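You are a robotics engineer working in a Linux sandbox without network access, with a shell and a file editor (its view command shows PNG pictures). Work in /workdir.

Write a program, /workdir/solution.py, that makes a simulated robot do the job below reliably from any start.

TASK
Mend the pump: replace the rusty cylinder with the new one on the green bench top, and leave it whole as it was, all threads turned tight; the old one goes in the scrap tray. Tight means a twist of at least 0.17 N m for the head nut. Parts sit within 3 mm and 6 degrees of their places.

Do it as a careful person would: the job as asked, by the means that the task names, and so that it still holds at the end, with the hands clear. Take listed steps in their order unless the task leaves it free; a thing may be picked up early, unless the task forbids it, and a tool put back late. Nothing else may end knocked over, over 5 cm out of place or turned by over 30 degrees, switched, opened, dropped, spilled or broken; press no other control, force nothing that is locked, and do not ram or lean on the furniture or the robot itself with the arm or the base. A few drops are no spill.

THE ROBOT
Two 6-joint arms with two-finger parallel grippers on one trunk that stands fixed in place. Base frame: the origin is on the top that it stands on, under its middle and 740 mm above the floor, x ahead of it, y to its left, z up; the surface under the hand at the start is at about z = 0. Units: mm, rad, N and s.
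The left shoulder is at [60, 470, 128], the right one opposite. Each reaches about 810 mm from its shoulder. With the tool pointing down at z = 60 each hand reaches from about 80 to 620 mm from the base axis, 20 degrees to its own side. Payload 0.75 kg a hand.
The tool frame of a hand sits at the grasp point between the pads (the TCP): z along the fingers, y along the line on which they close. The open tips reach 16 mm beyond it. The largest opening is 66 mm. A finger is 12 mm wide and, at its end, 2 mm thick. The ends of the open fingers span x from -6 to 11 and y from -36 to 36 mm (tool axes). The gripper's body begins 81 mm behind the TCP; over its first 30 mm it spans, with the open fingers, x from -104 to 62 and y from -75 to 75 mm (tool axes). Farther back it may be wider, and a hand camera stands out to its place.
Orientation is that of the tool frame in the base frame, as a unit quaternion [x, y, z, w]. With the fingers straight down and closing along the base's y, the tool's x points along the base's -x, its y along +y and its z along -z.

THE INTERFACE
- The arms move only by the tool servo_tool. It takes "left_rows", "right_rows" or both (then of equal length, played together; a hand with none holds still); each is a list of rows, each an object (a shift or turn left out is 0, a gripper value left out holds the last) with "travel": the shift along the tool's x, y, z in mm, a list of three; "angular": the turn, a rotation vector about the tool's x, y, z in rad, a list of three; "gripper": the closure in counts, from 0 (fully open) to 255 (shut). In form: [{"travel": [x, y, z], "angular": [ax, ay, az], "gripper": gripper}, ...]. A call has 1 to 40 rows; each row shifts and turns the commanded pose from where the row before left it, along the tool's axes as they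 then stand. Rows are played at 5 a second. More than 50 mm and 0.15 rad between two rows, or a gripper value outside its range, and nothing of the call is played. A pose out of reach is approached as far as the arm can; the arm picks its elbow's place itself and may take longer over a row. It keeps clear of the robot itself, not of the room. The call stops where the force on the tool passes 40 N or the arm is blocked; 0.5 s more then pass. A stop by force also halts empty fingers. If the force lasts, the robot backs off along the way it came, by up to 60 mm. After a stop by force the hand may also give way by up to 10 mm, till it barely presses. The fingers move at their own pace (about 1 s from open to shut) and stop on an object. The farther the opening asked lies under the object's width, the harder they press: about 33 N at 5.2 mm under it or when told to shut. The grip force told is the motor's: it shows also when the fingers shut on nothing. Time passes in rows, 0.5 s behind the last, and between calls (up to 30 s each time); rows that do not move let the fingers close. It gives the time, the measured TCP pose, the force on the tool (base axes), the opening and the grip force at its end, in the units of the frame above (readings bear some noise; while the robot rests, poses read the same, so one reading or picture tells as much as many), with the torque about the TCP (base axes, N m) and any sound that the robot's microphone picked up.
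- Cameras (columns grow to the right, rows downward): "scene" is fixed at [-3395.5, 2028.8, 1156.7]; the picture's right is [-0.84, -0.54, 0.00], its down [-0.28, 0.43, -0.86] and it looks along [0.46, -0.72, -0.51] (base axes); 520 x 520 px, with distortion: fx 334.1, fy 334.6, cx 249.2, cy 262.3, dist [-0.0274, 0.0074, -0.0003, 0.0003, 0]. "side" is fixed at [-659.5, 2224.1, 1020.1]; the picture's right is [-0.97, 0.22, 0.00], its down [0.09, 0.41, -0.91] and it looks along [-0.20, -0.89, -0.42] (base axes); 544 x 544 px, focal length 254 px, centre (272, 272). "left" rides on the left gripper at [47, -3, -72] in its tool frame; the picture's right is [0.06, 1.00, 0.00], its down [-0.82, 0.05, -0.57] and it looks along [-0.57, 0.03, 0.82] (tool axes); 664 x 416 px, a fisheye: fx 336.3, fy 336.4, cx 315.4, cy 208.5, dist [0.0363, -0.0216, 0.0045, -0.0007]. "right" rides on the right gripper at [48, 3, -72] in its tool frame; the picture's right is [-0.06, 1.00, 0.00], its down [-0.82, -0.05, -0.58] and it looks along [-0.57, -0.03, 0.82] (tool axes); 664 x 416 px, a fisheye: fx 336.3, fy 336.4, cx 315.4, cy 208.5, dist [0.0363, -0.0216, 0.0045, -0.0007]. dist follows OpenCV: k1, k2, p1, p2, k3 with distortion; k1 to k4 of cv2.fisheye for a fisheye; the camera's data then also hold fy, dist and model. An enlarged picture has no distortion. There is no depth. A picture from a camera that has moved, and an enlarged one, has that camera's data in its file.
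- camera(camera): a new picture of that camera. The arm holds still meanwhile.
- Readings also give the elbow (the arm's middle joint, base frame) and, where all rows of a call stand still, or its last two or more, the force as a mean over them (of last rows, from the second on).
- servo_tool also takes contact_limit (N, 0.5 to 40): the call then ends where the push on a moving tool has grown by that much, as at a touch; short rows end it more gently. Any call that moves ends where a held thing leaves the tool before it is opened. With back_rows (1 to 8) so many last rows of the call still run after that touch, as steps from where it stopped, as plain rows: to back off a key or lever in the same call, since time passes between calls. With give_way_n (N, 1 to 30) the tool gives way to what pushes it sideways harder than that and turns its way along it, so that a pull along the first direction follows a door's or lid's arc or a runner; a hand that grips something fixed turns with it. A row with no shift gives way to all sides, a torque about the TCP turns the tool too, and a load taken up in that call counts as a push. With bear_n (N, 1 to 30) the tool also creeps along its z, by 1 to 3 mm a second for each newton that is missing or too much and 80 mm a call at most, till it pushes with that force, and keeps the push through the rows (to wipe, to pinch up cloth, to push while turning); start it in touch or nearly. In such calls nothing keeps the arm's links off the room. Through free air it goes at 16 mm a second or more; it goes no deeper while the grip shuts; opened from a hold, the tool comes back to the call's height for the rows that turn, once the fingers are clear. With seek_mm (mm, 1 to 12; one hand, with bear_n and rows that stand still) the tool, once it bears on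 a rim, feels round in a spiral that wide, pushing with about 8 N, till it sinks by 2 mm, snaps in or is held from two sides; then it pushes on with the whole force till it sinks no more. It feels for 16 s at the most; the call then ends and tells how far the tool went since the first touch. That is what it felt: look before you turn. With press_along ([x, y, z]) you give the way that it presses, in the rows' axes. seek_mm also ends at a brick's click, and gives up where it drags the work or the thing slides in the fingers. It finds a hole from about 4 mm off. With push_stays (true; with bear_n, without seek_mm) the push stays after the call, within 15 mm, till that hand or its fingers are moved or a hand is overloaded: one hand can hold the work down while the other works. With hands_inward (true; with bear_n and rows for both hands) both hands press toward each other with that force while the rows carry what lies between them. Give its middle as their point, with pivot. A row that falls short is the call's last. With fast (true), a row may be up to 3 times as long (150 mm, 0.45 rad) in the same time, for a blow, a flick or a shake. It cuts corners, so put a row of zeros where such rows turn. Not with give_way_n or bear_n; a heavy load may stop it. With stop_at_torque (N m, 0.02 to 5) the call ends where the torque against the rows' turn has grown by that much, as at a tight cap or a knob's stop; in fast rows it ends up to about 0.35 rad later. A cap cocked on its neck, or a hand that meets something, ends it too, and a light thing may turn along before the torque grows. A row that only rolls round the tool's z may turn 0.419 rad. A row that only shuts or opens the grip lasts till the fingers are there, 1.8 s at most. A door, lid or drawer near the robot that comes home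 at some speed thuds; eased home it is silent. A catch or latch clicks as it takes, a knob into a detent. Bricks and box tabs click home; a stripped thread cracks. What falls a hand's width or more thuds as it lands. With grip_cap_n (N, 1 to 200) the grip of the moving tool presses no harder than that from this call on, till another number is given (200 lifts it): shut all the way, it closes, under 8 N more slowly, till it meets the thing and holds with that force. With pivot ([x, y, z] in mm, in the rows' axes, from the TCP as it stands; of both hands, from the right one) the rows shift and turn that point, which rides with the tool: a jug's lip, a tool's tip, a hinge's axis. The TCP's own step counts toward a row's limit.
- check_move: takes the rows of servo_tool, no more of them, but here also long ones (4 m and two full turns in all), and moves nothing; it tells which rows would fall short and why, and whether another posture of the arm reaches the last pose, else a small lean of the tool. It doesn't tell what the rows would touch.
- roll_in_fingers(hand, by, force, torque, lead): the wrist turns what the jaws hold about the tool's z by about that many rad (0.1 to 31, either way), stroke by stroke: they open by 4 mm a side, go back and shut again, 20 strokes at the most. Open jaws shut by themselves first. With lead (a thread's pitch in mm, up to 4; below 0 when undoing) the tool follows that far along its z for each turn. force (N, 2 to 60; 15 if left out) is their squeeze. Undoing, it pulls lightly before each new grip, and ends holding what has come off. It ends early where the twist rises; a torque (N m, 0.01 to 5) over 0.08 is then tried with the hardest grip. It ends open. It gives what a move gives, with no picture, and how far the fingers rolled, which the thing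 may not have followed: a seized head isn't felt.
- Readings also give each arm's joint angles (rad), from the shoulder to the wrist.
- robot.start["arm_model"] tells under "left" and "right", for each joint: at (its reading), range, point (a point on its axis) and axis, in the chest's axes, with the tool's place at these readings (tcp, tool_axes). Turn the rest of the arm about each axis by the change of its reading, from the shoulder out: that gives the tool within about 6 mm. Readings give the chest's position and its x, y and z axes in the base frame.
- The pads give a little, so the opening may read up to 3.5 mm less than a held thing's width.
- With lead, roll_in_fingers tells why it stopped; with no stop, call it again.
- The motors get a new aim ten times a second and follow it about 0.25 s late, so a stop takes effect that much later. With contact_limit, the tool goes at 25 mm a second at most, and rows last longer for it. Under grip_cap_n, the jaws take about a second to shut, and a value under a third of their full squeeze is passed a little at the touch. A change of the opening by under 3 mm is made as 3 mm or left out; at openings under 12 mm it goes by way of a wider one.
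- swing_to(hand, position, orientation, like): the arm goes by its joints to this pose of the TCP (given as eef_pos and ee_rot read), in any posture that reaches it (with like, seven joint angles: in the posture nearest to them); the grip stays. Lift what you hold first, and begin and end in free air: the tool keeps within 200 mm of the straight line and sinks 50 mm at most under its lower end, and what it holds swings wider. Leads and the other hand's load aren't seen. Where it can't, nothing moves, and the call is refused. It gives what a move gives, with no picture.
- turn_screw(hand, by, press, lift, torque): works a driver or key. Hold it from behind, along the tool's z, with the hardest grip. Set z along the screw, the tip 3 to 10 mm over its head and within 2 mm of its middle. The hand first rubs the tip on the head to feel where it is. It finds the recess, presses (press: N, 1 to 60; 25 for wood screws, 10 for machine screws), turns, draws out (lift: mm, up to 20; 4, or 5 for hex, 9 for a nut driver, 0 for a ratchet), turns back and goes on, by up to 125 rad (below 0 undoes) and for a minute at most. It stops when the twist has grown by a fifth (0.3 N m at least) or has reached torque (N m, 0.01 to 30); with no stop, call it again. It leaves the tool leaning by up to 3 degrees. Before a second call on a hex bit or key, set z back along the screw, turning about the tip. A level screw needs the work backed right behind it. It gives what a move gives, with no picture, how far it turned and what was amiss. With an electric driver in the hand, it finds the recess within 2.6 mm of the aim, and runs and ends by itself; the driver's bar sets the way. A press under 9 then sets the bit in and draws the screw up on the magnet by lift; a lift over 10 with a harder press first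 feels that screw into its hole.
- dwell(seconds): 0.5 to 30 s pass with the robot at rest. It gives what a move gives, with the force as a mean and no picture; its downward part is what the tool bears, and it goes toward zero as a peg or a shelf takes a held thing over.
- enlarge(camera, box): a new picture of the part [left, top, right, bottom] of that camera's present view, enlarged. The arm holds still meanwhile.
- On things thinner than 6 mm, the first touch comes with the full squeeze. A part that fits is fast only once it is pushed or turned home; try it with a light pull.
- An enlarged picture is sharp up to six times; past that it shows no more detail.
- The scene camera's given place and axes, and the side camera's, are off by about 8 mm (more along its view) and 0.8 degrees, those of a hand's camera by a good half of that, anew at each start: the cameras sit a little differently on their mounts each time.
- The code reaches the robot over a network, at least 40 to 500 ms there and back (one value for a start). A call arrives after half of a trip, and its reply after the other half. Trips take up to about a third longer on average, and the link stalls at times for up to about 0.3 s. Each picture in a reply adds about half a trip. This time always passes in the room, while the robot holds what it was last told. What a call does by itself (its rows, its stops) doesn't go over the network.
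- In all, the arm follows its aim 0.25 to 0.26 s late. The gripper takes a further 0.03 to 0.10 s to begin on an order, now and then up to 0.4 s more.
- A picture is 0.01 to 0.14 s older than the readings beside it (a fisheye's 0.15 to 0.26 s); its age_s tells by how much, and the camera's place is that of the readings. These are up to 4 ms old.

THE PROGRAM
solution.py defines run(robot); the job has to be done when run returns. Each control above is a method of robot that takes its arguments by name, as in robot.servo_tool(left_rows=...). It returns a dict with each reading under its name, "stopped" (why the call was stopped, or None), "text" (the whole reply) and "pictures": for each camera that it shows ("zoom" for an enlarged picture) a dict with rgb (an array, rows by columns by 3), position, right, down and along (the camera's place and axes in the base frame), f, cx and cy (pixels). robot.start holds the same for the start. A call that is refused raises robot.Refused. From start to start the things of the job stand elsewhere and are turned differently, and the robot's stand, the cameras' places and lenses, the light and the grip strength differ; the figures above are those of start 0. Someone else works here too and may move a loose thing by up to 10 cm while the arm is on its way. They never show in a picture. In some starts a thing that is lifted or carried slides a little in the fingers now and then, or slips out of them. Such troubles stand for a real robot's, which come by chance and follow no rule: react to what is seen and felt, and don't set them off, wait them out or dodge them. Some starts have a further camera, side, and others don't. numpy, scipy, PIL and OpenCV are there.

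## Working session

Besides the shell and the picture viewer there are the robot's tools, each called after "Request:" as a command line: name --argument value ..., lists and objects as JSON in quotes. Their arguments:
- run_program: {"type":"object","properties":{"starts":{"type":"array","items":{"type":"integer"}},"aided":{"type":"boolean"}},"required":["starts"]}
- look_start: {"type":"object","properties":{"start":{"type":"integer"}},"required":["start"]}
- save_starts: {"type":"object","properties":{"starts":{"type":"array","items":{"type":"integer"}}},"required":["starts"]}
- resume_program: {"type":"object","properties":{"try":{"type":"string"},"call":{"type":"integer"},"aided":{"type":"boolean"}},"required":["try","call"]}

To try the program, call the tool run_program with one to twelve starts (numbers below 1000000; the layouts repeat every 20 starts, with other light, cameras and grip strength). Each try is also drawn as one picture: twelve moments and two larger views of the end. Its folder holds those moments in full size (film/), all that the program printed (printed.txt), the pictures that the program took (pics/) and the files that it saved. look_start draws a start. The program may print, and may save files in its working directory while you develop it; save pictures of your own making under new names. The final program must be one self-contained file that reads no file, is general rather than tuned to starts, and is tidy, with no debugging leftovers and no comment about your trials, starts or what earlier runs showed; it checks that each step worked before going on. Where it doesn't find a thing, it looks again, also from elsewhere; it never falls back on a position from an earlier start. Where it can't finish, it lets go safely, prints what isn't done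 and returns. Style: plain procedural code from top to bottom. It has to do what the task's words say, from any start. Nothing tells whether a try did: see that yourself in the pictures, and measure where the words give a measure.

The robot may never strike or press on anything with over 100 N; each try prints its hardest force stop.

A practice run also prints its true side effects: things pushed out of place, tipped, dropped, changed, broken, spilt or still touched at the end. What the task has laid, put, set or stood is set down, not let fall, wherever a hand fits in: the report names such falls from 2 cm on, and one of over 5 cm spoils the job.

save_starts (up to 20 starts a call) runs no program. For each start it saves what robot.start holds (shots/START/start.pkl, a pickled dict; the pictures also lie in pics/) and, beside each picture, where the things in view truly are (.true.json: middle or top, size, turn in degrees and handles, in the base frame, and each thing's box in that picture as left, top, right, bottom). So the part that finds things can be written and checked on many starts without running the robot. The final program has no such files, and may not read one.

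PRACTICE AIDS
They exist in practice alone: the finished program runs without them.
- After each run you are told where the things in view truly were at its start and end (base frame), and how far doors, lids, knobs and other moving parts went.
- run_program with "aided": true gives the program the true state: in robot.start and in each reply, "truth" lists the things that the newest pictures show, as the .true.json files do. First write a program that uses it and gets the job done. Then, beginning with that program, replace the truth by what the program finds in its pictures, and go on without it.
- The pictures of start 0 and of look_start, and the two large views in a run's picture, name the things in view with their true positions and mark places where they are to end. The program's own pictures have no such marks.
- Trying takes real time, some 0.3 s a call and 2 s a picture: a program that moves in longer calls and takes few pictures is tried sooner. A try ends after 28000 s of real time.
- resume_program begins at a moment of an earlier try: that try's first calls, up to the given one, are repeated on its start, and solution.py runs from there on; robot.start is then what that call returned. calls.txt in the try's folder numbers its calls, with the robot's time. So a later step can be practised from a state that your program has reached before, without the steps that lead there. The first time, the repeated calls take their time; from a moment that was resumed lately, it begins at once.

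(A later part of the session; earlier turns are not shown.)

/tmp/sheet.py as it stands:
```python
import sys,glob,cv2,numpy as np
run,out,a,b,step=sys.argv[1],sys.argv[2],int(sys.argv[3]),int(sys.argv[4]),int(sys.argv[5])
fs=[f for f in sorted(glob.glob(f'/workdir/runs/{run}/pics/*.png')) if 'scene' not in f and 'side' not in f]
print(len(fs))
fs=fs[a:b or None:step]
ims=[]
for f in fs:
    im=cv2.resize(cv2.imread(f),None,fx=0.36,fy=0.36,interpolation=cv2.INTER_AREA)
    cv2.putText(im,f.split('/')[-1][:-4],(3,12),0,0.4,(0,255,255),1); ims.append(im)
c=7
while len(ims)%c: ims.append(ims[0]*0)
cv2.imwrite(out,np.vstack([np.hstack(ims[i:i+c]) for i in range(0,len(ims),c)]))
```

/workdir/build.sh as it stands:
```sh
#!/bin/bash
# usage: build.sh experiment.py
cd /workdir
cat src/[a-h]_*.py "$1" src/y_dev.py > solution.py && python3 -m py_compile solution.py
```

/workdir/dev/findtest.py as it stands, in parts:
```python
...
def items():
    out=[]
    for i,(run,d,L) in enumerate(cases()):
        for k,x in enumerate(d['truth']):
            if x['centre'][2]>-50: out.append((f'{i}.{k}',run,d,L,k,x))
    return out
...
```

View /workdir/v/chk.png

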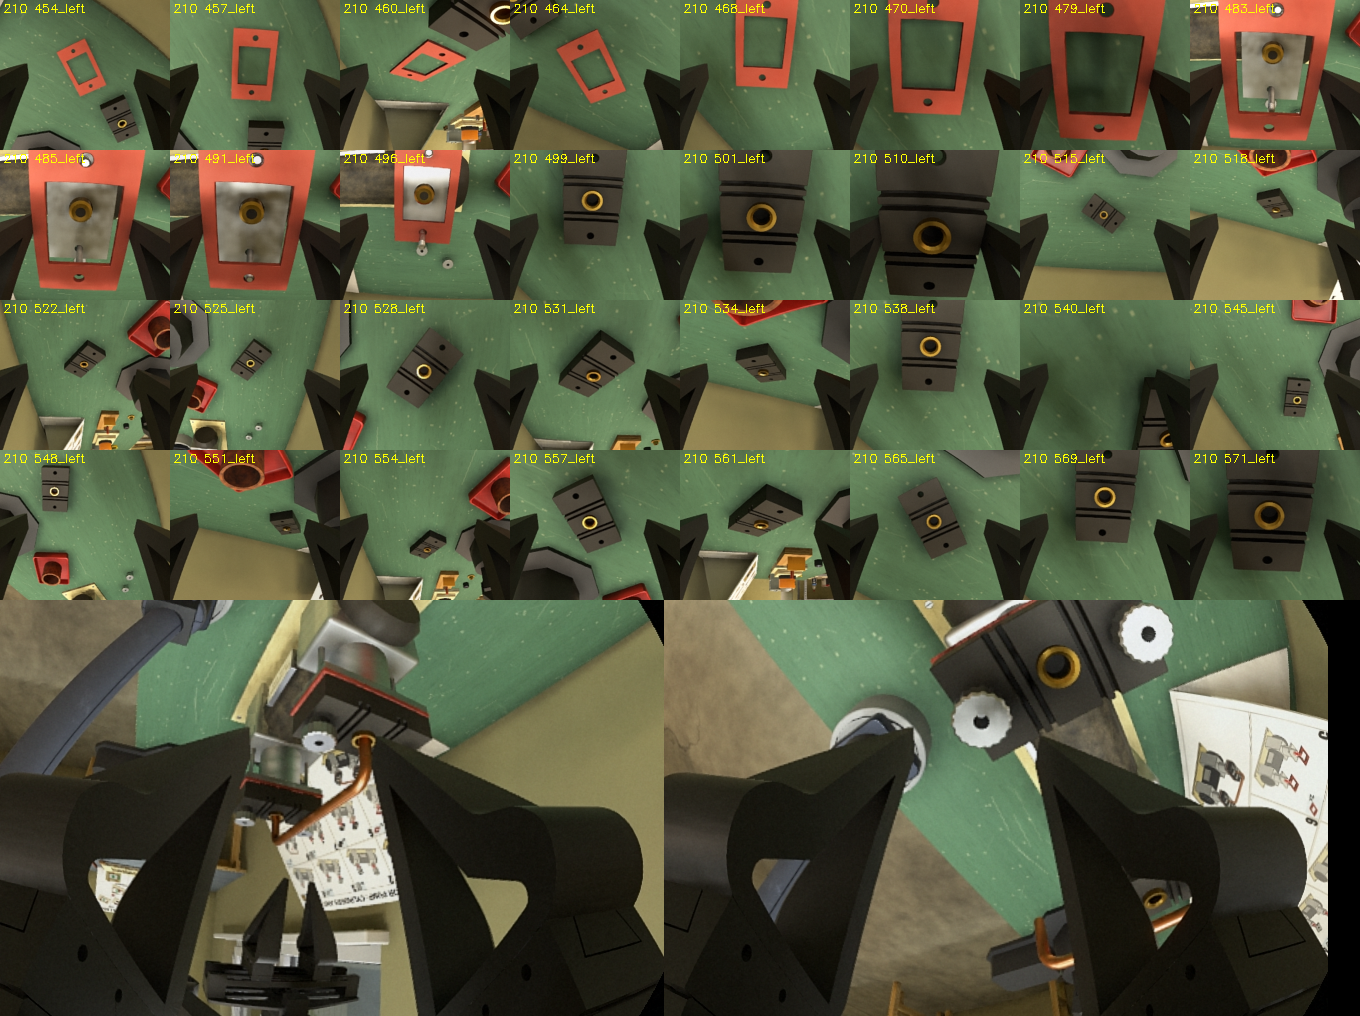

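Request:
run_program --starts '[212,213,214,215,216,217,218,219]'

```text
start 212: the program ran to its end; ended at 1544 s after 702 calls; force stops 0; side effects: none; picture: runs/052_start212/film.png
truly, at the start (base frame, mm): cylinder middle [128.0, -305.0, 25.0], turned -133.0 degrees; valve plate middle [175.0, 125.0, 154.0], turned -90.0 degrees; head gasket middle [175.0, 125.0, 160.0], turned -90.0 degrees; head cover middle [175.0, 125.0, 176.0], turned -90.0 degrees; cylinder middle [175.0, -65.0, 125.0], turned -90.0 degrees; valve plate middle [175.0, -65.0, 154.0], turned -90.0 degrees; head gasket middle [175.0, -65.0, 160.0], turned -90.0 degrees; head cover middle [175.0, -65.0, 175.0], turned -90.0 degrees; copper pipe middle [175.0, 30.0, 203.0], turned -90.0 degrees; head nut middle [136.0, 125.0, 194.0], turned -90.0 degrees; head nut middle [214.0, 125.0, 194.0], turned -90.0 degrees; head nut middle [136.0, -65.0, 194.0], turned -90.0 degrees; head nut middle [214.0, -65.0, 194.0], turned -90.0 degrees; rusty cylinder middle [175.0, 125.0, 125.0], turned -90.0 degrees; pump scrap top [307.0, 260.0, 4.0], turned -106.0 degrees; scrap tray middle [307.0, 260.0, 13.0], turned -106.0 degrees
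truly, at the end (base frame, mm): cylinder middle [176.0, 125.0, 125.0], turned -54.0 degrees; valve plate middle [174.0, 125.0, 154.0], turned -90.0 degrees; head gasket middle [174.0, 125.0, 160.0], turned -90.0 degrees; head cover middle [174.0, 125.0, 175.0], turned -90.0 degrees; cylinder middle [175.0, -65.0, 125.0], turned -90.0 degrees; valve plate middle [175.0, -65.0, 154.0], turned -90.0 degrees; head gasket middle [175.0, -65.0, 160.0], turned -90.0 degrees; head cover middle [175.0, -65.0, 175.0], turned -90.0 degrees; copper pipe middle [174.0, 31.0, 203.0], turned -90.0 degrees; head nut middle [136.0, 125.0, 194.0], turned 45.0 degrees; head nut middle [214.0, 125.0, 194.0], turned -13.0 degrees; head nut middle [136.0, -65.0, 194.0], turned -90.0 degrees; head nut middle [214.0, -65.0, 194.0], turned -90.0 degrees; rusty cylinder middle [308.0, 260.0, 29.0], turned 98.0 degrees; pump scrap top [307.0, 260.0, 4.0], turned -106.0 degrees; leaflet middle [390.0, -172.0, 133.0], turned -91.0 degrees
Setback: the cylinder slipped out of the fingers.
Setback: the cylinder is not where it was.
The pump is mended.

start 213: the program ran to its end; ended at 1636 s after 706 calls; force stops 3, the hardest at 44 N; side effects: none; picture: runs/052_start213/film.png
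truly, at the start (base frame, mm): cylinder middle [54.0, -264.0, 25.0], turned -119.0 degrees; valve plate middle [175.0, 25.0, 154.0], turned -90.0 degrees; head gasket middle [175.0, 25.0, 160.0], turned -90.0 degrees; head cover middle [175.0, 25.0, 176.0], turned -90.0 degrees; cylinder middle [175.0, -165.0, 125.0], turned -90.0 degrees; head gasket middle [175.0, -165.0, 160.0], turned -90.0 degrees; head cover middle [175.0, -165.0, 175.0], turned -90.0 degrees; copper pipe middle [175.0, -70.0, 203.0], turned -90.0 degrees; head nut middle [136.0, 25.0, 194.0], turned -90.0 degrees; head nut middle [214.0, 25.0, 194.0], turned -90.0 degrees; head nut middle [136.0, -165.0, 194.0], turned -90.0 degrees; head nut middle [214.0, -165.0, 194.0], turned -90.0 degrees; rusty cylinder middle [175.0, 25.0, 125.0], turned -90.0 degrees; pump scrap top [135.0, 202.0, 4.0], turned -121.0 degrees; leaflet middle [375.0, -423.0, 133.0], turned -91.0 degrees; chip shield middle [200.0, 640.0, 29.0], turned 0.0 degrees
truly, at the end (base frame, mm): cylinder middle [175.0, 25.0, 125.0], turned -129.0 degrees; valve plate middle [175.0, 25.0, 154.0], turned -90.0 degrees; head gasket middle [175.0, 25.0, 160.0], turned -90.0 degrees; head cover middle [175.0, 24.0, 175.0], turned -90.0 degrees; cylinder middle [175.0, -165.0, 125.0], turned -90.0 degrees; valve plate middle [175.0, -165.0, 154.0], turned -90.0 degrees; head gasket middle [175.0, -165.0, 160.0], turned -90.0 degrees; head cover middle [175.0, -165.0, 175.0], turned -90.0 degrees; copper pipe middle [176.0, -70.0, 203.0], turned -90.0 degrees; head nut middle [214.0, 25.0, 194.0], turned 124.0 degrees; head nut middle [136.0, -165.0, 194.0], turned -90.0 degrees; head nut middle [214.0, -165.0, 194.0], turned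 -90.0 degrees; rusty cylinder middle [134.0, 203.0, 29.0], turned -90.0 degrees; pump scrap top [135.0, 202.0, 4.0], turned -121.0 degrees; leaflet middle [375.0, -423.0, 133.0], turned -91.0 degrees; scrap tray middle [135.0, 202.0, 13.0], turned -121.0 degrees
Setback: the plate slipped out of the fingers.
Setback: the valve is not where it was.
Setback: the valve lies where no hand gets at it.
Setback: the valve lies where no hand gets at it.
Setback: the valve is not where it was.
Setback: stopped in row 5 (left hand): the force on the tool passed its limit at 40 N (the readings are from after the stop); the commanded pose is now the measured one.
Setback: stopped in row 5 (left hand): the force on the tool passed its limit at 43 N (the readings are from after the stop); the commanded pose is now the measured one.
Setback: stopped in row 5 (left hand): the force on the tool passed its limit at 44 N (the readings are from after the stop); the commanded pose is now the measured one.
Setback: stopped in row 4 (left hand): the arm was blocked (forearm on something outside); the commanded pose is now the measured one.
The pump is mended.

start 214: the program ran to its end; ended at 1173 s after 606 calls; force stops 0; side effects: none; picture: runs/052_start214/film.png
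truly, at the start (base frame, mm): cylinder middle [70.0, -255.0, 25.0], turned 145.0 degrees; valve plate middle [125.0, 125.0, 154.0], turned -90.0 degrees; head gasket middle [125.0, 125.0, 160.0], turned -90.0 degrees; head cover middle [125.0, 125.0, 176.0], turned -90.0 degrees; cylinder middle [125.0, -65.0, 125.0], turned -90.0 degrees; valve plate middle [125.0, -65.0, 154.0], turned -90.0 degrees; head gasket middle [125.0, -65.0, 160.0], turned -90.0 degrees; head cover middle [125.0, -65.0, 175.0], turned -90.0 degrees; copper pipe middle [125.0, 30.0, 203.0], turned -90.0 degrees; head nut middle [86.0, 125.0, 194.0], turned -90.0 degrees; head nut middle [164.0, 125.0, 194.0], turned -90.0 degrees; head nut middle [86.0, -65.0, 194.0], turned -90.0 degrees; head nut middle [164.0, -65.0, 194.0], turned -90.0 degrees; rusty cylinder middle [125.0, 125.0, 125.0], turned -90.0 degrees; pump scrap top [283.0, 216.0, 4.0], turned -81.0 degrees; scrap tray middle [283.0, 216.0, 13.0], turned -81.0 degrees
truly, at the end (base frame, mm): cylinder middle [125.0, 125.0, 125.0], turned -174.0 degrees; valve plate middle [126.0, 126.0, 154.0], turned -90.0 degrees; head gasket middle [126.0, 124.0, 160.0], turned -90.0 degrees; head cover middle [126.0, 124.0, 175.0], turned -90.0 degrees; cylinder middle [125.0, -65.0, 125.0], turned -90.0 degrees; valve plate middle [125.0, -65.0, 154.0], turned -90.0 degrees; head gasket middle [125.0, -65.0, 160.0], turned -90.0 degrees; head cover middle [125.0, -65.0, 175.0], turned -90.0 degrees; copper pipe middle [126.0, 29.0, 203.0], turned -90.0 degrees; head nut middle [86.0, 125.0, 194.0], turned 3.0 degrees; head nut middle [164.0, 125.0, 194.0], turned -10.0 degrees; head nut middle [86.0, -65.0, 194.0], turned -90.0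 degrees; head nut middle [164.0, -65.0, 194.0], turned -90.0 degrees; rusty cylinder middle [285.0, 217.0, 29.0], turned -90.0 degrees; pump scrap top [283.0, 216.0, 4.0], turned -81.0 degrees; leaflet middle [330.0, -208.0, 133.0], turned -94.0 degrees
Setback: the plate slipped out of the fingers.
The pump is mended.

start 215: the program ran to its end; ended at 1331 s after 588 calls; force stops 0; side effects: none; picture: runs/052_start215/film.png
truly, at the start (base frame, mm): cylinder middle [119.0, -272.0, 25.0], turned -68.0 degrees; valve plate middle [125.0, 75.0, 154.0], turned -90.0 degrees; head gasket middle [125.0, 75.0, 160.0], turned -90.0 degrees; head cover middle [125.0, 75.0, 176.0], turned -90.0 degrees; cylinder middle [125.0, -115.0, 125.0], turned -90.0 degrees; valve plate middle [125.0, -115.0, 154.0], turned -90.0 degrees; head gasket middle [125.0, -115.0, 160.0], turned -90.0 degrees; head cover middle [125.0, -115.0, 175.0], turned -90.0 degrees; copper pipe middle [125.0, -20.0, 203.0], turned -90.0 degrees; head nut middle [86.0, 75.0, 194.0], turned -90.0 degrees; head nut middle [164.0, 75.0, 194.0], turned -90.0 degrees; head nut middle [86.0, -115.0, 194.0], turned -90.0 degrees; head nut middle [164.0, -115.0, 194.0], turned -90.0 degrees; rusty cylinder middle [125.0, 75.0, 125.0], turned -90.0 degrees; pump scrap top [167.0, 274.0, 4.0], turned -60.0 degrees; leaflet middle [317.0, -307.0, 133.0], turned -94.0 degrees
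truly, at the end (base frame, mm): cylinder middle [125.0, 75.0, 125.0], turned -93.0 degrees; valve plate middle [126.0, 74.0, 154.0], turned -90.0 degrees; head gasket middle [125.0, 74.0, 160.0], turned -90.0 degrees; head cover middle [125.0, 74.0, 175.0], turned -90.0 degrees; cylinder middle [125.0, -115.0, 125.0], turned -90.0 degrees; valve plate middle [125.0, -115.0, 154.0], turned -90.0 degrees; head gasket middle [125.0, -115.0, 160.0], turned -90.0 degrees; head cover middle [125.0, -115.0, 175.0], turned -90.0 degrees; copper pipe middle [125.0, -21.0, 203.0], turned -90.0 degrees; head nut middle [86.0, 75.0, 194.0], turned -34.0 degrees; head nut middle [164.0, 75.0, 194.0], turned 0.0 degrees; head nut middle [86.0, -115.0, 194.0], turned -90.0 degrees; head nut middle [164.0, -115.0, 194.0], turned -90.0 degrees; rusty cylinder middle [168.0, 273.0, 29.0], turned -90.0 degrees; pump scrap top [167.0, 274.0, 4.0], turned -60.0 degrees; leaflet middle [317.0, -307.0, 133.0], turned -94.0 degrees
The pump is mended.

start 216: the program ran to its end; ended at 1013 s after 551 calls; force stops 0; side effects: none; picture: runs/052_start216/film.png
truly, at the start (base frame, mm): cylinder middle [297.0, 107.0, 25.0], turned 119.0 degrees; valve plate middle [175.0, 25.0, 154.0], turned -90.0 degrees; head gasket middle [175.0, 25.0, 160.0], turned -90.0 degrees; head cover middle [175.0, 25.0, 176.0], turned -90.0 degrees; cylinder middle [175.0, -165.0, 125.0], turned -90.0 degrees; valve plate middle [175.0, -165.0, 154.0], turned -90.0 degrees; head gasket middle [175.0, -165.0, 160.0], turned -90.0 degrees; head cover middle [175.0, -165.0, 175.0], turned -90.0 degrees; copper pipe middle [175.0, -70.0, 203.0], turned -90.0 degrees; head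 nut middle [136.0, 25.0, 194.0], turned -90.0 degrees; head nut middle [214.0, 25.0, 194.0], turned -90.0 degrees; head nut middle [136.0, -165.0, 194.0], turned -90.0 degrees; head nut middle [214.0, -165.0, 194.0], turned -90.0 degrees; rusty cylinder middle [175.0, 25.0, 125.0], turned -90.0 degrees; pump scrap top [179.0, 213.0, 4.0], turned -82.0 degrees; leaflet middle [381.0, -348.0, 133.0], turned -93.0 degrees
truly, at the end (base frame, mm): cylinder middle [175.0, 25.0, 125.0], turned 149.0 degrees; valve plate middle [176.0, 25.0, 154.0], turned -90.0 degrees; head gasket middle [176.0, 26.0, 160.0], turned -90.0 degrees; head cover middle [176.0, 26.0, 175.0], turned -90.0 degrees; cylinder middle [175.0, -165.0, 125.0], turned -90.0 degrees; valve plate middle [175.0, -165.0, 154.0], turned -90.0 degrees; head gasket middle [175.0, -165.0, 160.0], turned -90.0 degrees; head cover middle [175.0, -165.0, 175.0], turned -90.0 degrees; copper pipe middle [176.0, -70.0, 203.0], turned -90.0 degrees; head nut middle [136.0, 25.0, 194.0], turned -18.0 degrees; head nut middle [214.0, 25.0, 194.0], turned 35.0 degrees; head nut middle [136.0, -165.0, 194.0], turned -90.0 degrees; head nut middle [214.0, -165.0, 194.0], turned -90.0 degrees; rusty cylinder middle [180.0, 215.0, 29.0], turned -90.0 degrees; pump scrap top [179.0, 213.0, 4.0], turned -82.0 degrees; leaflet middle [381.0, -348.0, 133.0], turned -93.0 degrees
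The pump is mended.

start 217: the program ran to its end; ended at 1074 s after 535 calls; force stops 0; side effects: none; picture: runs/052_start217/film.png
truly, at the start (base frame, mm): cylinder middle [296.0, 55.0, 25.0], turned -42.0 degrees; valve plate middle [175.0, 125.0, 154.0], turned -90.0 degrees; head gasket middle [175.0, 125.0, 160.0], turned -90.0 degrees; head cover middle [175.0, 125.0, 176.0], turned -90.0 degrees; cylinder middle [175.0, -65.0, 125.0], turned -90.0 degrees; valve plate middle [175.0, -65.0, 154.0], turned -90.0 degrees; head gasket middle [175.0, -65.0, 160.0], turned -90.0 degrees; head cover middle [175.0, -65.0, 175.0], turned -90.0 degrees; copper pipe middle [175.0, 30.0, 203.0], turned -90.0 degrees; head nut middle [136.0, 125.0, 194.0], turned -90.0 degrees; head nut middle [214.0, 125.0, 194.0], turned -90.0 degrees; head nut middle [136.0, -65.0, 194.0], turned -90.0 degrees; head nut middle [214.0, -65.0, 194.0], turned -90.0 degrees; rusty cylinder middle [175.0, 125.0, 125.0], turned -90.0 degrees; pump scrap top [244.0, 294.0, 4.0], turned -100.0 degrees; scrap tray middle [244.0, 294.0, 13.0], turned -100.0 degrees
truly, at the end (base frame, mm): cylinder middle [176.0, 125.0, 125.0], turned -12.0 degrees; valve plate middle [174.0, 125.0, 154.0], turned -90.0 degrees; head gasket middle [175.0, 125.0, 160.0], turned -90.0 degrees; head cover middle [175.0, 125.0, 175.0], turned -90.0 degrees; cylinder middle [175.0, -65.0, 125.0], turned -90.0 degrees; valve plate middle [175.0, -65.0, 154.0], turned -90.0 degrees; head gasket middle [175.0, -65.0, 160.0], turned -90.0 degrees; head cover middle [175.0, -65.0, 175.0], turned -90.0 degrees; copper pipe middle [174.0, 29.0, 203.0], turned -90.0 degrees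; head nut middle [136.0, 125.0, 194.0], turned 20.0 degrees; head nut middle [214.0, 125.0, 194.0], turned 52.0 degrees; head nut middle [136.0, -65.0, 194.0], turned -90.0 degrees; head nut middle [214.0, -65.0, 194.0], turned -90.0 degrees; rusty cylinder middle [244.0, 294.0, 29.0], turned -60.0 degrees; pump scrap top [244.0, 294.0, 4.0], turned -100.0 degrees; leaflet middle [355.0, -233.0, 133.0], turned -90.0 degrees
The pump is mended.

start 218: the program ran to its end; ended at 1199 s after 639 calls; force stops 0; side effects: none; picture: runs/052_start218/film.png
truly, at the start (base frame, mm): cylinder middle [57.0, -299.0, 25.0], turned 177.0 degrees; valve plate middle [175.0, 25.0, 154.0], turned -90.0 degrees; head gasket middle [175.0, 25.0, 160.0], turned -90.0 degrees; head cover middle [175.0, 25.0, 176.0], turned -90.0 degrees; cylinder middle [175.0, -165.0, 125.0], turned -90.0 degrees; head gasket middle [175.0, -165.0, 160.0], turned -90.0 degrees; head cover middle [175.0, -165.0, 175.0], turned -90.0 degrees; copper pipe middle [175.0, -70.0, 203.0], turned -90.0 degrees; head nut middle [136.0, 25.0, 194.0], turned -90.0 degrees; head nut middle [214.0, 25.0, 194.0], turned -90.0 degrees; head nut middle [136.0, -165.0, 194.0], turned -90.0 degrees; head nut middle [214.0, -165.0, 194.0], turned -90.0 degrees; rusty cylinder middle [175.0, 25.0, 125.0], turned -90.0 degrees; pump scrap top [227.0, 213.0, 4.0], turned -64.0 degrees; leaflet middle [352.0, -308.0, 133.0], turned -93.0 degrees; chip shield middle [200.0, 640.0, 29.0], turned 0.0 degrees
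truly, at the end (base frame, mm): cylinder middle [175.0, 25.0, 125.0], turned 132.0 degrees; valve plate middle [175.0, 26.0, 154.0], turned -90.0 degrees; head gasket middle [175.0, 24.0, 160.0], turned -90.0 degrees; head cover middle [175.0, 24.0, 175.0], turned -90.0 degrees; cylinder middle [175.0, -165.0, 125.0], turned -90.0 degrees; valve plate middle [175.0, -165.0, 154.0], turned -90.0 degrees; head gasket middle [175.0, -165.0, 160.0], turned -90.0 degrees; head cover middle [175.0, -165.0, 175.0], turned -90.0 degrees; copper pipe middle [175.0, -70.0, 203.0], turned -90.0 degrees; head nut middle [136.0, 25.0, 194.0], turned -29.0 degrees; head nut middle [214.0, 25.0, 194.0], turned 154.0 degrees; head nut middle [136.0, -165.0, 194.0], turned -90.0 degrees; head nut middle [214.0, -165.0, 194.0], turned -90.0 degrees; rusty cylinder middle [226.0, 213.0, 29.0], turned -90.0 degrees; pump scrap top [227.0, 213.0, 4.0], turned -64.0 degrees; leaflet middle [352.0, -308.0, 133.0], turned -93.0 degrees
Setback: the nut is not where it was.
The pump is mended.

start 219: the program ran to its end; ended at 1050 s after 538 calls; force stops 0; side effects: none; picture: runs/052_start219/film.png
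truly, at the start (base frame, mm): cylinder middle [87.0, -299.0, 25.0], turned 36.0 degrees; head cover middle [175.0, 125.0, 176.0], turned -90.0 degrees; cylinder middle [175.0, -65.0, 125.0], turned -90.0 degrees; valve plate middle [175.0, -65.0, 154.0], turned -90.0 degrees; head gasket middle [175.0, -65.0, 160.0], turned -90.0 degrees; head cover middle [175.0, -65.0, 175.0], turned -90.0 degrees; copper pipe middle [175.0, 30.0, 203.0], turned -90.0 degrees; head nut middle [136.0, 125.0, 194.0], turned -90.0 degrees; head nut middle [214.0, 125.0, 194.0], turned -90.0 degrees; head nut middle [136.0, -65.0, 194.0], turned -90.0 degrees; head nut middle [214.0, -65.0, 194.0], turned -90.0 degrees; rusty cylinder middle [175.0, 125.0, 125.0], turned -90.0 degrees; pump scrap top [295.0, 299.0, 4.0], turned -58.0 degrees; leaflet middle [356.0, -256.0, 133.0], turned -91.0 degrees; scrap tray middle [295.0, 299.0, 13.0], turned -58.0 degrees
truly, at the end (base frame, mm): cylinder middle [175.0, 125.0, 125.0], turned 114.0 degrees; valve plate middle [175.0, 125.0, 154.0], turned -90.0 degrees; head gasket middle [175.0, 125.0, 160.0], turned -90.0 degrees; head cover middle [176.0, 125.0, 175.0], turned -90.0 degrees; cylinder middle [175.0, -65.0, 125.0], turned -90.0 degrees; valve plate middle [175.0, -65.0, 154.0], turned -90.0 degrees; head gasket middle [175.0, -65.0, 160.0], turned -90.0 degrees; head cover middle [175.0, -65.0, 175.0], turned -90.0 degrees; copper pipe middle [175.0, 29.0, 203.0], turned -90.0 degrees; head nut middle [136.0, 125.0, 194.0], turned -31.0 degrees; head nut middle [214.0, 125.0, 194.0], turned -6.0 degrees; head nut middle [136.0, -65.0, 194.0], turned -90.0 degrees; head nut middle [214.0, -65.0, 194.0], turned -90.0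 degrees; rusty cylinder middle [295.0, 300.0, 29.0], turned -90.0 degrees; pump scrap top [295.0, 299.0, 4.0], turned -58.0 degrees; leaflet middle [356.0, -256.0, 133.0], turned -91.0 degrees
The pump is mended.
```

```bash
cd /workdir && python3 /tmp/sheet.py 052_start213 v/s213.png 48 125 1; python3 - <<'P'
L=[l.split() for l in open('/workdir/runs/052_start213/calls.txt')]
prev=0
out=[]
for l in L:
    t=float(l[1]); out.append(f"{l[0]}:{l[3][:2]}{t-prev:.1f}"+("["+" ".join(l[4:])+"]" if len(l)>4 else "")); prev=t
print(" ".join(out[165:460]))
P
```

```text
161
166:se2.0 167:se2.1 168:se3.3 169:ca0.4 170:se8.2 171:se5.5 172:ch0.4 173:se4.8 174:ca0.4 175:ch0.7 176:se4.7 177:ca0.4 178:ch0.8 179:se4.1 180:ca0.4 181:ch0.7 182:se3.3 183:ca0.4 184:ch11.1 185:se3.3 186:ca0.4 187:ch0.6 188:se4.8 189:ca0.4 190:ch0.7 191:se6.4 192:ca0.4 193:ch2.4 194:se3.1 195:ca0.4 196:ch0.8 197:se4.2 198:ca0.4 199:ch0.7 200:se3.5 201:ca0.4 202:ch0.6 203:se3.7 204:ca0.4 205:ch10.1 206:se3.7 207:ca0.4 208:ch0.7 209:se5.1 210:ca0.4 211:ch0.7 212:se4.8 213:ca0.3 214:se7.3 215:ch0.6 216:se4.4 217:ca0.3 218:se2.6 219:ca0.4 220:se2.6 221:se1.7 222:se1.9 223:se2.0 224:se2.1 225:se5.0 226:ca0.4 227:se5.9 228:ca0.4 229:ca0.7 230:se4.7 231:se2.3 232:se1.7 233:se1.5 234:se2.9 235:ca0.4 236:ch1.0 237:ch0.6 238:ch0.6 239:ch0.7 240:ch0.6 241:se3.8 242:se4.8 243:ca0.4 244:se2.6 245:ca0.4 246:se2.6 247:se1.7 248:se1.9 249:se1.5 250:se2.1 251:se2.5 252:ca0.4 253:se7.7 254:ca0.4 255:se2.6 256:ca0.4 257:se3.1 258:se2.3 259:ca0.4 260:se2.1 261:ca0.4 262:se2.2 263:se1.7 264:se1.7 265:se2.9 266:ca0.4 267:se4.1 268:se1.8 269:se1.5 270:se2.9 271:ca0.3 272:se2.5 273:se4.8 274:ch0.5 275:ch1.5 276:se6.5 277:ca0.4 278:se1.8 279:se2.5 280:se5.9 281:ch0.5 282:se2.9 283:ca0.3 284:ch0.7 285:se3.8 286:ca0.4 287:ch0.6 288:se3.3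 289:ca0.4 290:ch0.7 291:se3.7 292:ca0.4 293:ch10.5 294:se5.6 295:ca0.4 296:ch0.8 297:se7.6 298:ca0.4 299:ch0.8 300:se5.5 301:ca0.4 302:ch2.3 303:se7.3 304:ca0.4 305:ch0.6 306:se4.7 307:ca0.5 308:ch0.7 309:se6.2 310:ca0.4 311:se7.3 312:ch0.8 313:se3.0 314:ca0.3 315:ch0.7 316:se3.8 317:ca0.4 318:ch0.6 319:se3.1 320:ca0.4 321:ch0.6 322:se4.8 323:ca0.4 324:ch10.3 325:se4.9 326:ca0.4 327:ch0.6 328:se4.7 329:ca0.4 330:ch0.7 331:se6.3 332:ca0.4 333:se9.0 334:ch0.8 335:se3.5 336:ca0.4 337:ch0.6 338:se4.9 339:ca0.3 340:ch0.6 341:se4.8 342:ca0.4 343:ch0.6 344:se5.5 345:ca0.4 346:ch9.3 347:se3.5 348:ca0.4 349:ch0.7 350:se4.7 351:ca0.3 352:ch0.7 353:se4.7 354:ca0.6 355:ch2.3 356:se9.1 357:se3.1 358:ca0.4 359:ch0.8 360:se9.1 361:se1.3 362:ca0.4 363:ch0.8 364:se5.8 365:ca0.4 366:se5.0 367:ch0.5 368:se5.3 369:ca0.4 370:se2.6 371:ca0.4 372:se2.6 373:se1.7 374:se1.9 375:se1.5 376:se2.1 377:se2.5 378:ca0.4 379:se7.9 380:se1.7 381:ca0.3 382:se2.4 383:ca0.4 384:se1.9 385:se1.8 386:se1.7 387:se2.5 388:ca0.4 389:se4.7 390:se1.7 391:se1.5 392:se2.9 393:ca0.4 394:se5.4 395:ch0.5 396:ch1.4 397:se4.6 398:ca0.4 399:se1.7 400:se1.9 401:se1.5 402:se1.8 403:se1.5 404:se1.8 405:se1.3 406:se1.6 407:se1.3 408:se1.7 409:se4.6 410:ch0.4 411:se4.5 412:ca0.4 413:ch0.6 414:se7.4 415:ca0.4 416:ch0.6 417:se3.1 418:ca0.4 419:ch0.7 420:se8.9 421:se1.9 422:ca0.4 423:ch10.8 424:se4.8 425:ca0.3 426:ch0.7 427:se5.5 428:ca0.4 429:ch0.8 430:se5.7 431:ca0.4 432:se6.7 433:ch0.4 434:se4.0 435:ca0.4 436:se2.6 437:ca0.4 438:se2.6 439:se1.6 440:se1.8 441:se1.7 442:se1.9 443:se1.5 444:se2.1 445:se2.5 446:ca0.3 447:se7.4 448:se1.7 449:ca0.4 450:se2.4 451:ca0.4 452:se1.9 453:se1.7 454:se1.7 455:se3.1 456:ca0.4 457:se4.0 458:se1.7 459:se1.4 460:se2.9
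```

View /workdir/v/s213.png

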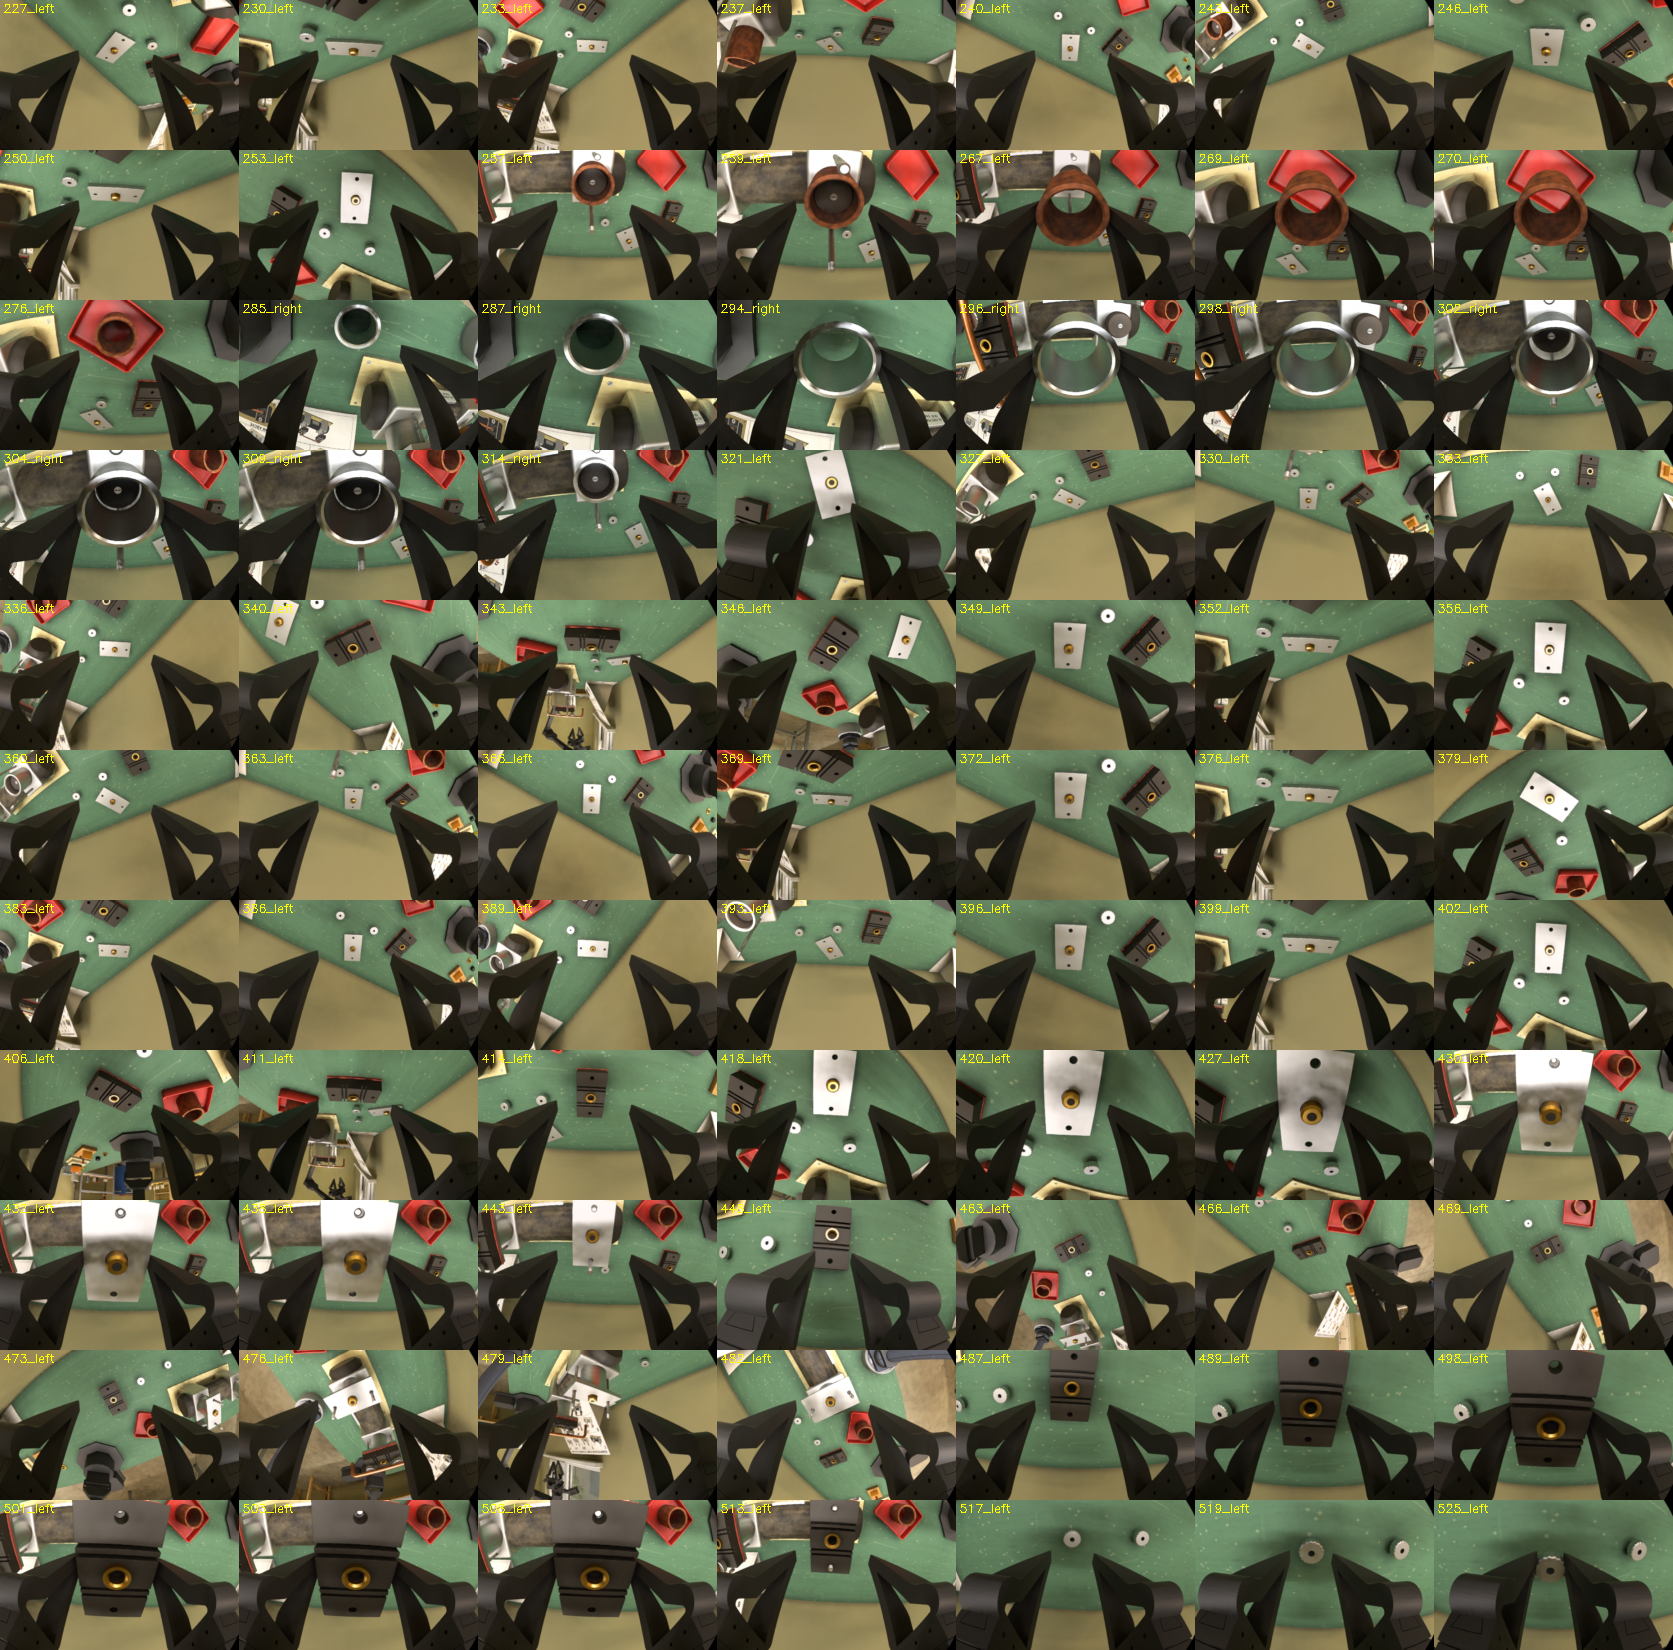

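```bash
cd /workdir && cp solution.py solution_clean_v1.py && rm -rf src_v4 && cp -r src src_v4 && cat > solution.py <<'P'
import numpy as np, cv2
def run(robot):
    s=robot.start
    print({k:v for k,v in s.items() if k.startswith('left') or k in('stopped','text')})
    for cam in ('scene','side','left'):
        try:
            p=robot.camera(camera=cam)['pictures'][cam]
            print(cam,p['position'],p['along'])
            if cam!='left':
                c=np.array([200,330,150])-np.array(p['position'])
                x,y,z=[c@np.array(p[k]) for k in('right','down','along')]
                u,v=p['cx']+p['f']*x/z,p['cy']+p['f']*y/z
                r=p['f']*480/z
                h,w=p['rgb'].shape[:2]
                robot.enlarge(camera=cam,box=[int(max(u-r,0)),int(max(v-r,0)),int(min(u+r,w)),int(min(v+r,h))])
        except Exception as e: print(cam,e)
P
cat res.sh; cat src/y_dev.py | head -140
```

```text
#!/bin/bash
# usage: res.sh RUN CHECKPOINT FIRST_STEP [LAST_STEP]
d=$(ls -d /workdir/runs/$1* | head -1)
cat > /workdir/dev/resume.py <<F
def main(robot):
    arms = DEV["arms"] = restore("$d/ck_$2.pkl", robot)
    names = [step.__name__ for step in STEPS]
    try:
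        recover(arms)
    except Setback as s:
        say("SETBACK in recover", s)
        recover(arms)
    for step in STEPS[names.index("$3"):names.index("${4:-fit_pipe}") + 1]:
        persist(step, arms)
        checkpoint(step.__name__, arms)
    for arm in arms:
        stand_by(arm)
    print("done")
F
/workdir/build.sh dev/resume.py
# ---------------------------------------------------------------- dev harness
import pickle, time, copy, traceback
np.set_printoptions(suppress=True, precision=2, linewidth=200)
LOG = []
LAST = [None]
DEV = {"calls": 0, "pics": 0, "clock": 0, "fuse": None, "out": []}


def mm(step):
    return f"{np.round(step[:3], 1)} {np.degrees(step[3:]).round(1)}"


def say(*a):
    DEV["out"].append(f"[{DEV['calls']} p{DEV['pics']}] " + " ".join(str(x) for x in a))


def light(v):
    return {k: x for k, x in v.items() if k not in ("rider", "bare")}


def trace(kind, arm, picture, text, extra=()):
    if kind != "locate" or float(text.split()[0]) < 0.7 or DEV.get("loud"):
        say("  ", kind, arm["name"], text)
    LOG.append({"kind": kind, "hand": arm["name"], "pic": picture.get("id"), "call": DEV["calls"], "text": text,
                "eye": picture["eye"].copy(), "mount": arm["mount"], "opening": arm["opening"], "joints": arm["joints"],
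                "cam": {k: v for k, v in picture.items() if k in ("f", "fy", "cx", "cy", "dist", "model")},
                "scene": {k: light(v) for k, v in arm["scene"].items() if v["state"] in ("fixed", "loose")},
                "held": [light(v) for v in picture["hand"]],
                "extra": [light(v) for v in extra], "truth": picture.get("truth")})


class Spy:
    def __init__(self, robot):
        self.robot, self.start, self.Refused = robot, robot.start, robot.Refused

    def __getattr__(self, name):
        def call(**k):
            dropped = None
            for arm in DEV.get("arms", []):
                key = arm["name"] + "_rows"
                if name == "servo_tool" and key in k and arm["load"] and DEV["fuse"] is not None:
                    for i, row in enumerate(k[key]):
                        DEV["fuse"] -= norm(row.get("travel", [0, 0, 0]))
                        if DEV["fuse"] < 0:
                            k[key] = k[key][:i] + [{**row, "gripper": counts(arm["opening"] + 12)}] + k[key][i + 1:i + 3]
                            DEV["fuse"], dropped = None, key
                            break
            r = getattr(self.robot, name)(**k)
            DEV["calls"] += 1
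            if dropped:
                r["stopped"] = "DEV DROP: the held thing left the tool"
            for c in r["pictures"].values():
                DEV["pics"] += 1
                c["id"] = DEV["pics"]
                c["truth"] = r.get("truth")
                LAST[0] = c
            DEV["clock"] = r.get("clock", DEV["clock"])
            odd = [l for l in r["text"].split("\n") if not l.startswith(("clock", "left_", "right_", "chest", "stops so far", "left joints", "right joints", "truth", "every row", "head pan"))]
            if name not in ("camera", "enlarge") and (odd or r["stopped"]):
                say("  !", name, r["stopped"] or "", [o for o in odd if o != r["stopped"]])
            LOG.append({"kind": "call", "name": name, "call": DEV["calls"], "args": k,
                        "reply": {a: b for a, b in r.items() if a not in ("pictures", "text", "truth")}})
            return r
        return call


def dump(path, state):
    with open(path, "wb") as f:
        p = pickle.Pickler(f)
        p.persistent_id = lambda o: "ROBOT" if isinstance(o, Spy) else None
        p.dump((state, DEV.get("origin")))


def checkpoint(name, state):
    dump(f"ck_{name}.pkl", state)
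    say("CHECKPOINT", name)


def restore(path, robot):
    with open(path, "rb") as f:
        p = pickle.Unpickler(f)
        p.persistent_load = lambda i: robot
        state, DEV["origin"] = p.load()
        for arm in state:
            arm.setdefault("stops", 0)
            arm.setdefault("bench", {}).setdefault("wall", 315)
            arm["bench"].setdefault("edge", -215)
            for v in arm.get("scene", {}).values():
                for k, x in (pump_body() if v["kind"] == "body" else globals()[v["kind"] + "_shape"](np.eye(4))).items():
                    v.setdefault(k, x)
        return state


ALIAS = {"nut": ["head nut"], "gasket": ["head gasket", "head cover"], "cover": ["head cover"], "plate": ["valve plate", "outlet valve"],
         "valve": ["outlet valve"], "pipe": ["copper pipe"], "cylinder": ["cylinder", "rusty cylinder"], "tray": ["scrap tray"]}


def set_origin(arm):
    o = -arm["calibration"][:2]
    DEV["origin"] = np.array([round((o[0] - 25) / 50) * 50 + 25, round((o[1] - 30) / 50) * 50 + 30, 0])
    say("origin", DEV["origin"], o)


def true_things(picture, kind):
    t = picture.get("truth") or []
    if isinstance(t, dict):
        t = t.get("things", [])
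    o = DEV.get("origin", np.zeros(3))
    t = [{**x, "centre": np.subtract(x["centre"], o)} for x in t if x["name"] in ALIAS[kind]]
    return [x for x in t if abs(x["centre"][1] + 95) > 2 or kind == "pipe" or x["centre"][2] < 120 or x["tilt"] > 3]


def truth(picture, shape):
    t = true_things(picture, shape["kind"])
    if t:
        say("   truth", "; ".join(f"{x['name']} {x['centre'].astype(int)} {x['yaw']:.0f}/{x['tilt']}" for x in t))


def slack(arm):
    return f"F {arm['reply'][arm['name'] + '_ft_force']} slack {((arm['aim'] - arm['joints']) * 1000).round().astype(int)} open {arm['opening']}"


job = run
STEPS = (park_pipe, strip_head, scrap_cylinder, fit_cylinder, build_head, fit_nuts, fit_pipe)


def run(robot):
    try:
        main(Spy(robot))
    except BaseException as e:
        say(traceback.format_exc())
        print("EXC", repr(e)[:100])
    LOG.append({"kind": "end", "pics": DEV["pics"]})
    pickle.dump(LOG, open("log.pkl", "wb"))
    open("dev.txt", "w").write("\n".join(DEV["out"]) + "\n")
```

Request:
resume_program --try "052_start213" --call 402 --aided true

```text
start 213: the program ran to its end; ended at 1025 s after 5 calls; force stops 2, the hardest at 43 N; side effects: none; picture: runs/053_start213/film.png
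truly, at the start (base frame, mm): cylinder middle [54.0, -264.0, 25.0], turned -119.0 degrees; valve plate middle [175.0, 25.0, 154.0], turned -90.0 degrees; head gasket middle [175.0, 25.0, 160.0], turned -90.0 degrees; head cover middle [175.0, 25.0, 176.0], turned -90.0 degrees; cylinder middle [175.0, -165.0, 125.0], turned -90.0 degrees; head gasket middle [175.0, -165.0, 160.0], turned -90.0 degrees; head cover middle [175.0, -165.0, 175.0], turned -90.0 degrees; copper pipe middle [175.0, -70.0, 203.0], turned -90.0 degrees; head nut middle [136.0, 25.0, 194.0], turned -90.0 degrees; head nut middle [214.0, 25.0, 194.0], turned -90.0 degrees; head nut middle [136.0, -165.0, 194.0], turned -90.0 degrees; head nut middle [214.0, -165.0, 194.0], turned -90.0 degrees; rusty cylinder middle [175.0, 25.0, 125.0], turned -90.0 degrees; pump scrap top [135.0, 202.0, 4.0], turned -121.0 degrees; leaflet middle [375.0, -423.0, 133.0], turned -91.0 degrees; chip shield middle [200.0, 640.0, 29.0], turned 0.0 degrees
truly, at the end (base frame, mm): cylinder middle [175.0, 25.0, 125.0], turned -129.0 degrees; valve plate middle [175.0, 26.0, 154.0], turned -90.0 degrees; outlet valve middle [175.0, 26.0, 161.0], turned -90.0 degrees; head gasket middle [289.0, 285.0, 2.0], turned -90.0 degrees; head cover middle [289.0, 285.0, 18.0], turned -90.0 degrees; cylinder middle [175.0, -165.0, 125.0], turned -90.0 degrees; valve plate middle [175.0, -165.0, 154.0], turned -90.0 degrees; head gasket middle [175.0, -165.0, 160.0], turned -90.0 degrees; head cover middle [175.0, -165.0, 175.0], turned -90.0 degrees; copper pipe middle [175.0, -165.0, 189.0], turned -180.0 degrees; head nut middle [319.0, 73.0, 10.0], turned -144.0 degrees; head nut middle [304.0, 180.0, 10.0], turned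 122.0 degrees; head nut middle [136.0, -165.0, 194.0], turned -90.0 degrees; head nut middle [214.0, -165.0, 194.0], turned -90.0 degrees; rusty cylinder middle [134.0, 203.0, 29.0], turned -90.0 degrees; pump scrap top [135.0, 202.0, 4.0], turned -121.0 degrees
{'stopped': 'stopped in row 5 (left hand): the force on the tool passed its limit at 43 N (the readings are from after the stop); the commanded pose is now the measured one', 'text': "clock: 1021.7\nleft_eef_pos: [338.2, 286.2, 130.7]\nleft_ee_rot: [-0.027, 0.938, 0.066, -0.338]\nleft_ft_force: [5.0, -3.4, 2.4]\nleft_ft_torque: [0.12, 0.19, -0.06]\nleft_grip_width: 59.5\nleft_finger_force: 0.0\nleft_joint angles: [0.468, 0.398, 0.0, 1.508, 0.208, 1.911, 0.525]\nleft_elbow: [213.0, 393.1, 381.0]\nright_eef_pos: [230.1, -350.9, 322.9]\nright_ee_rot: [-0.302, 0.953, -0.005, 0.0]\nright_ft_force: [-0.5, 0.4, 0.3]\nright_ft_torque: [-0.04, -0.03, 0.03]\nright_grip_width: 65.9\nright_finger_force: 0.1\nright_joint angles: [0.62, -0.445, 0.0, 1.682, -0.01, 1.909, 0.002]\nright_elbow: [-1.0, -514.1, 425.1]\nleft joints allow a turn about the tool's z of: [3.491, -2.443]\nchest position: [0.1, -0.0, 127.9]\nchest axes: [[1.0, -0.0001, 0.0001], [0.0001, 1.0, 0.0], [-0.0001, 0.0, 1.0]]\nstops so far: 2, the hardest at 43 N\nstopped in row 5 (left hand): the force on the tool passed its limit at 43 N (the readings are from after the stop); the commanded pose is now the measured one", 'left_eef_pos': [338.2, 286.2, 130.7], 'left_ee_rot': [-0.027, 0.938, 0.066, -0.338], 'left_ft_force': [5.0, -3.4, 2.4], 'left_ft_torque': [0.12, 0.19, -0.06], 'left_grip_width': 59.5, 'left_finger_force': 0.0, 'left_joint angles': [0.468, 0.398, 0.0, 1.508, 0.208, 1.911, 0.525], 'left_elbow': [213.0, 393.1, 381.0], "left joints allow a turn about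 the tool's z of": [3.491, -2.443]}
scene [-1889.2  2749.9   808.2] [ 0.0422 -0.9559 -0.2906]
side [ 356.8 2458.8  803.2] [-0.5324 -0.8043 -0.2639]
left [347.8 272.1 213.2] [-0.0746  0.1705 -0.9825]
```

```bash
cd /workdir && ls runs/053_start213/pics; python3 - <<'P'
import cv2,glob,numpy as np
fs=[f for f in sorted(glob.glob('/workdir/runs/053_start213/pics/*.png')) if 'zoom' in f]
ims=[cv2.resize(cv2.imread(f),(700,700)) for f in fs]
cv2.imwrite('/workdir/v/hit.png',np.hstack(ims))
P
```

```text
454_scene.json
454_scene.png
455_zoom.json
455_zoom.png
456_side.json
456_side.png
457_zoom.json
457_zoom.png
458_left.json
458_left.png
```

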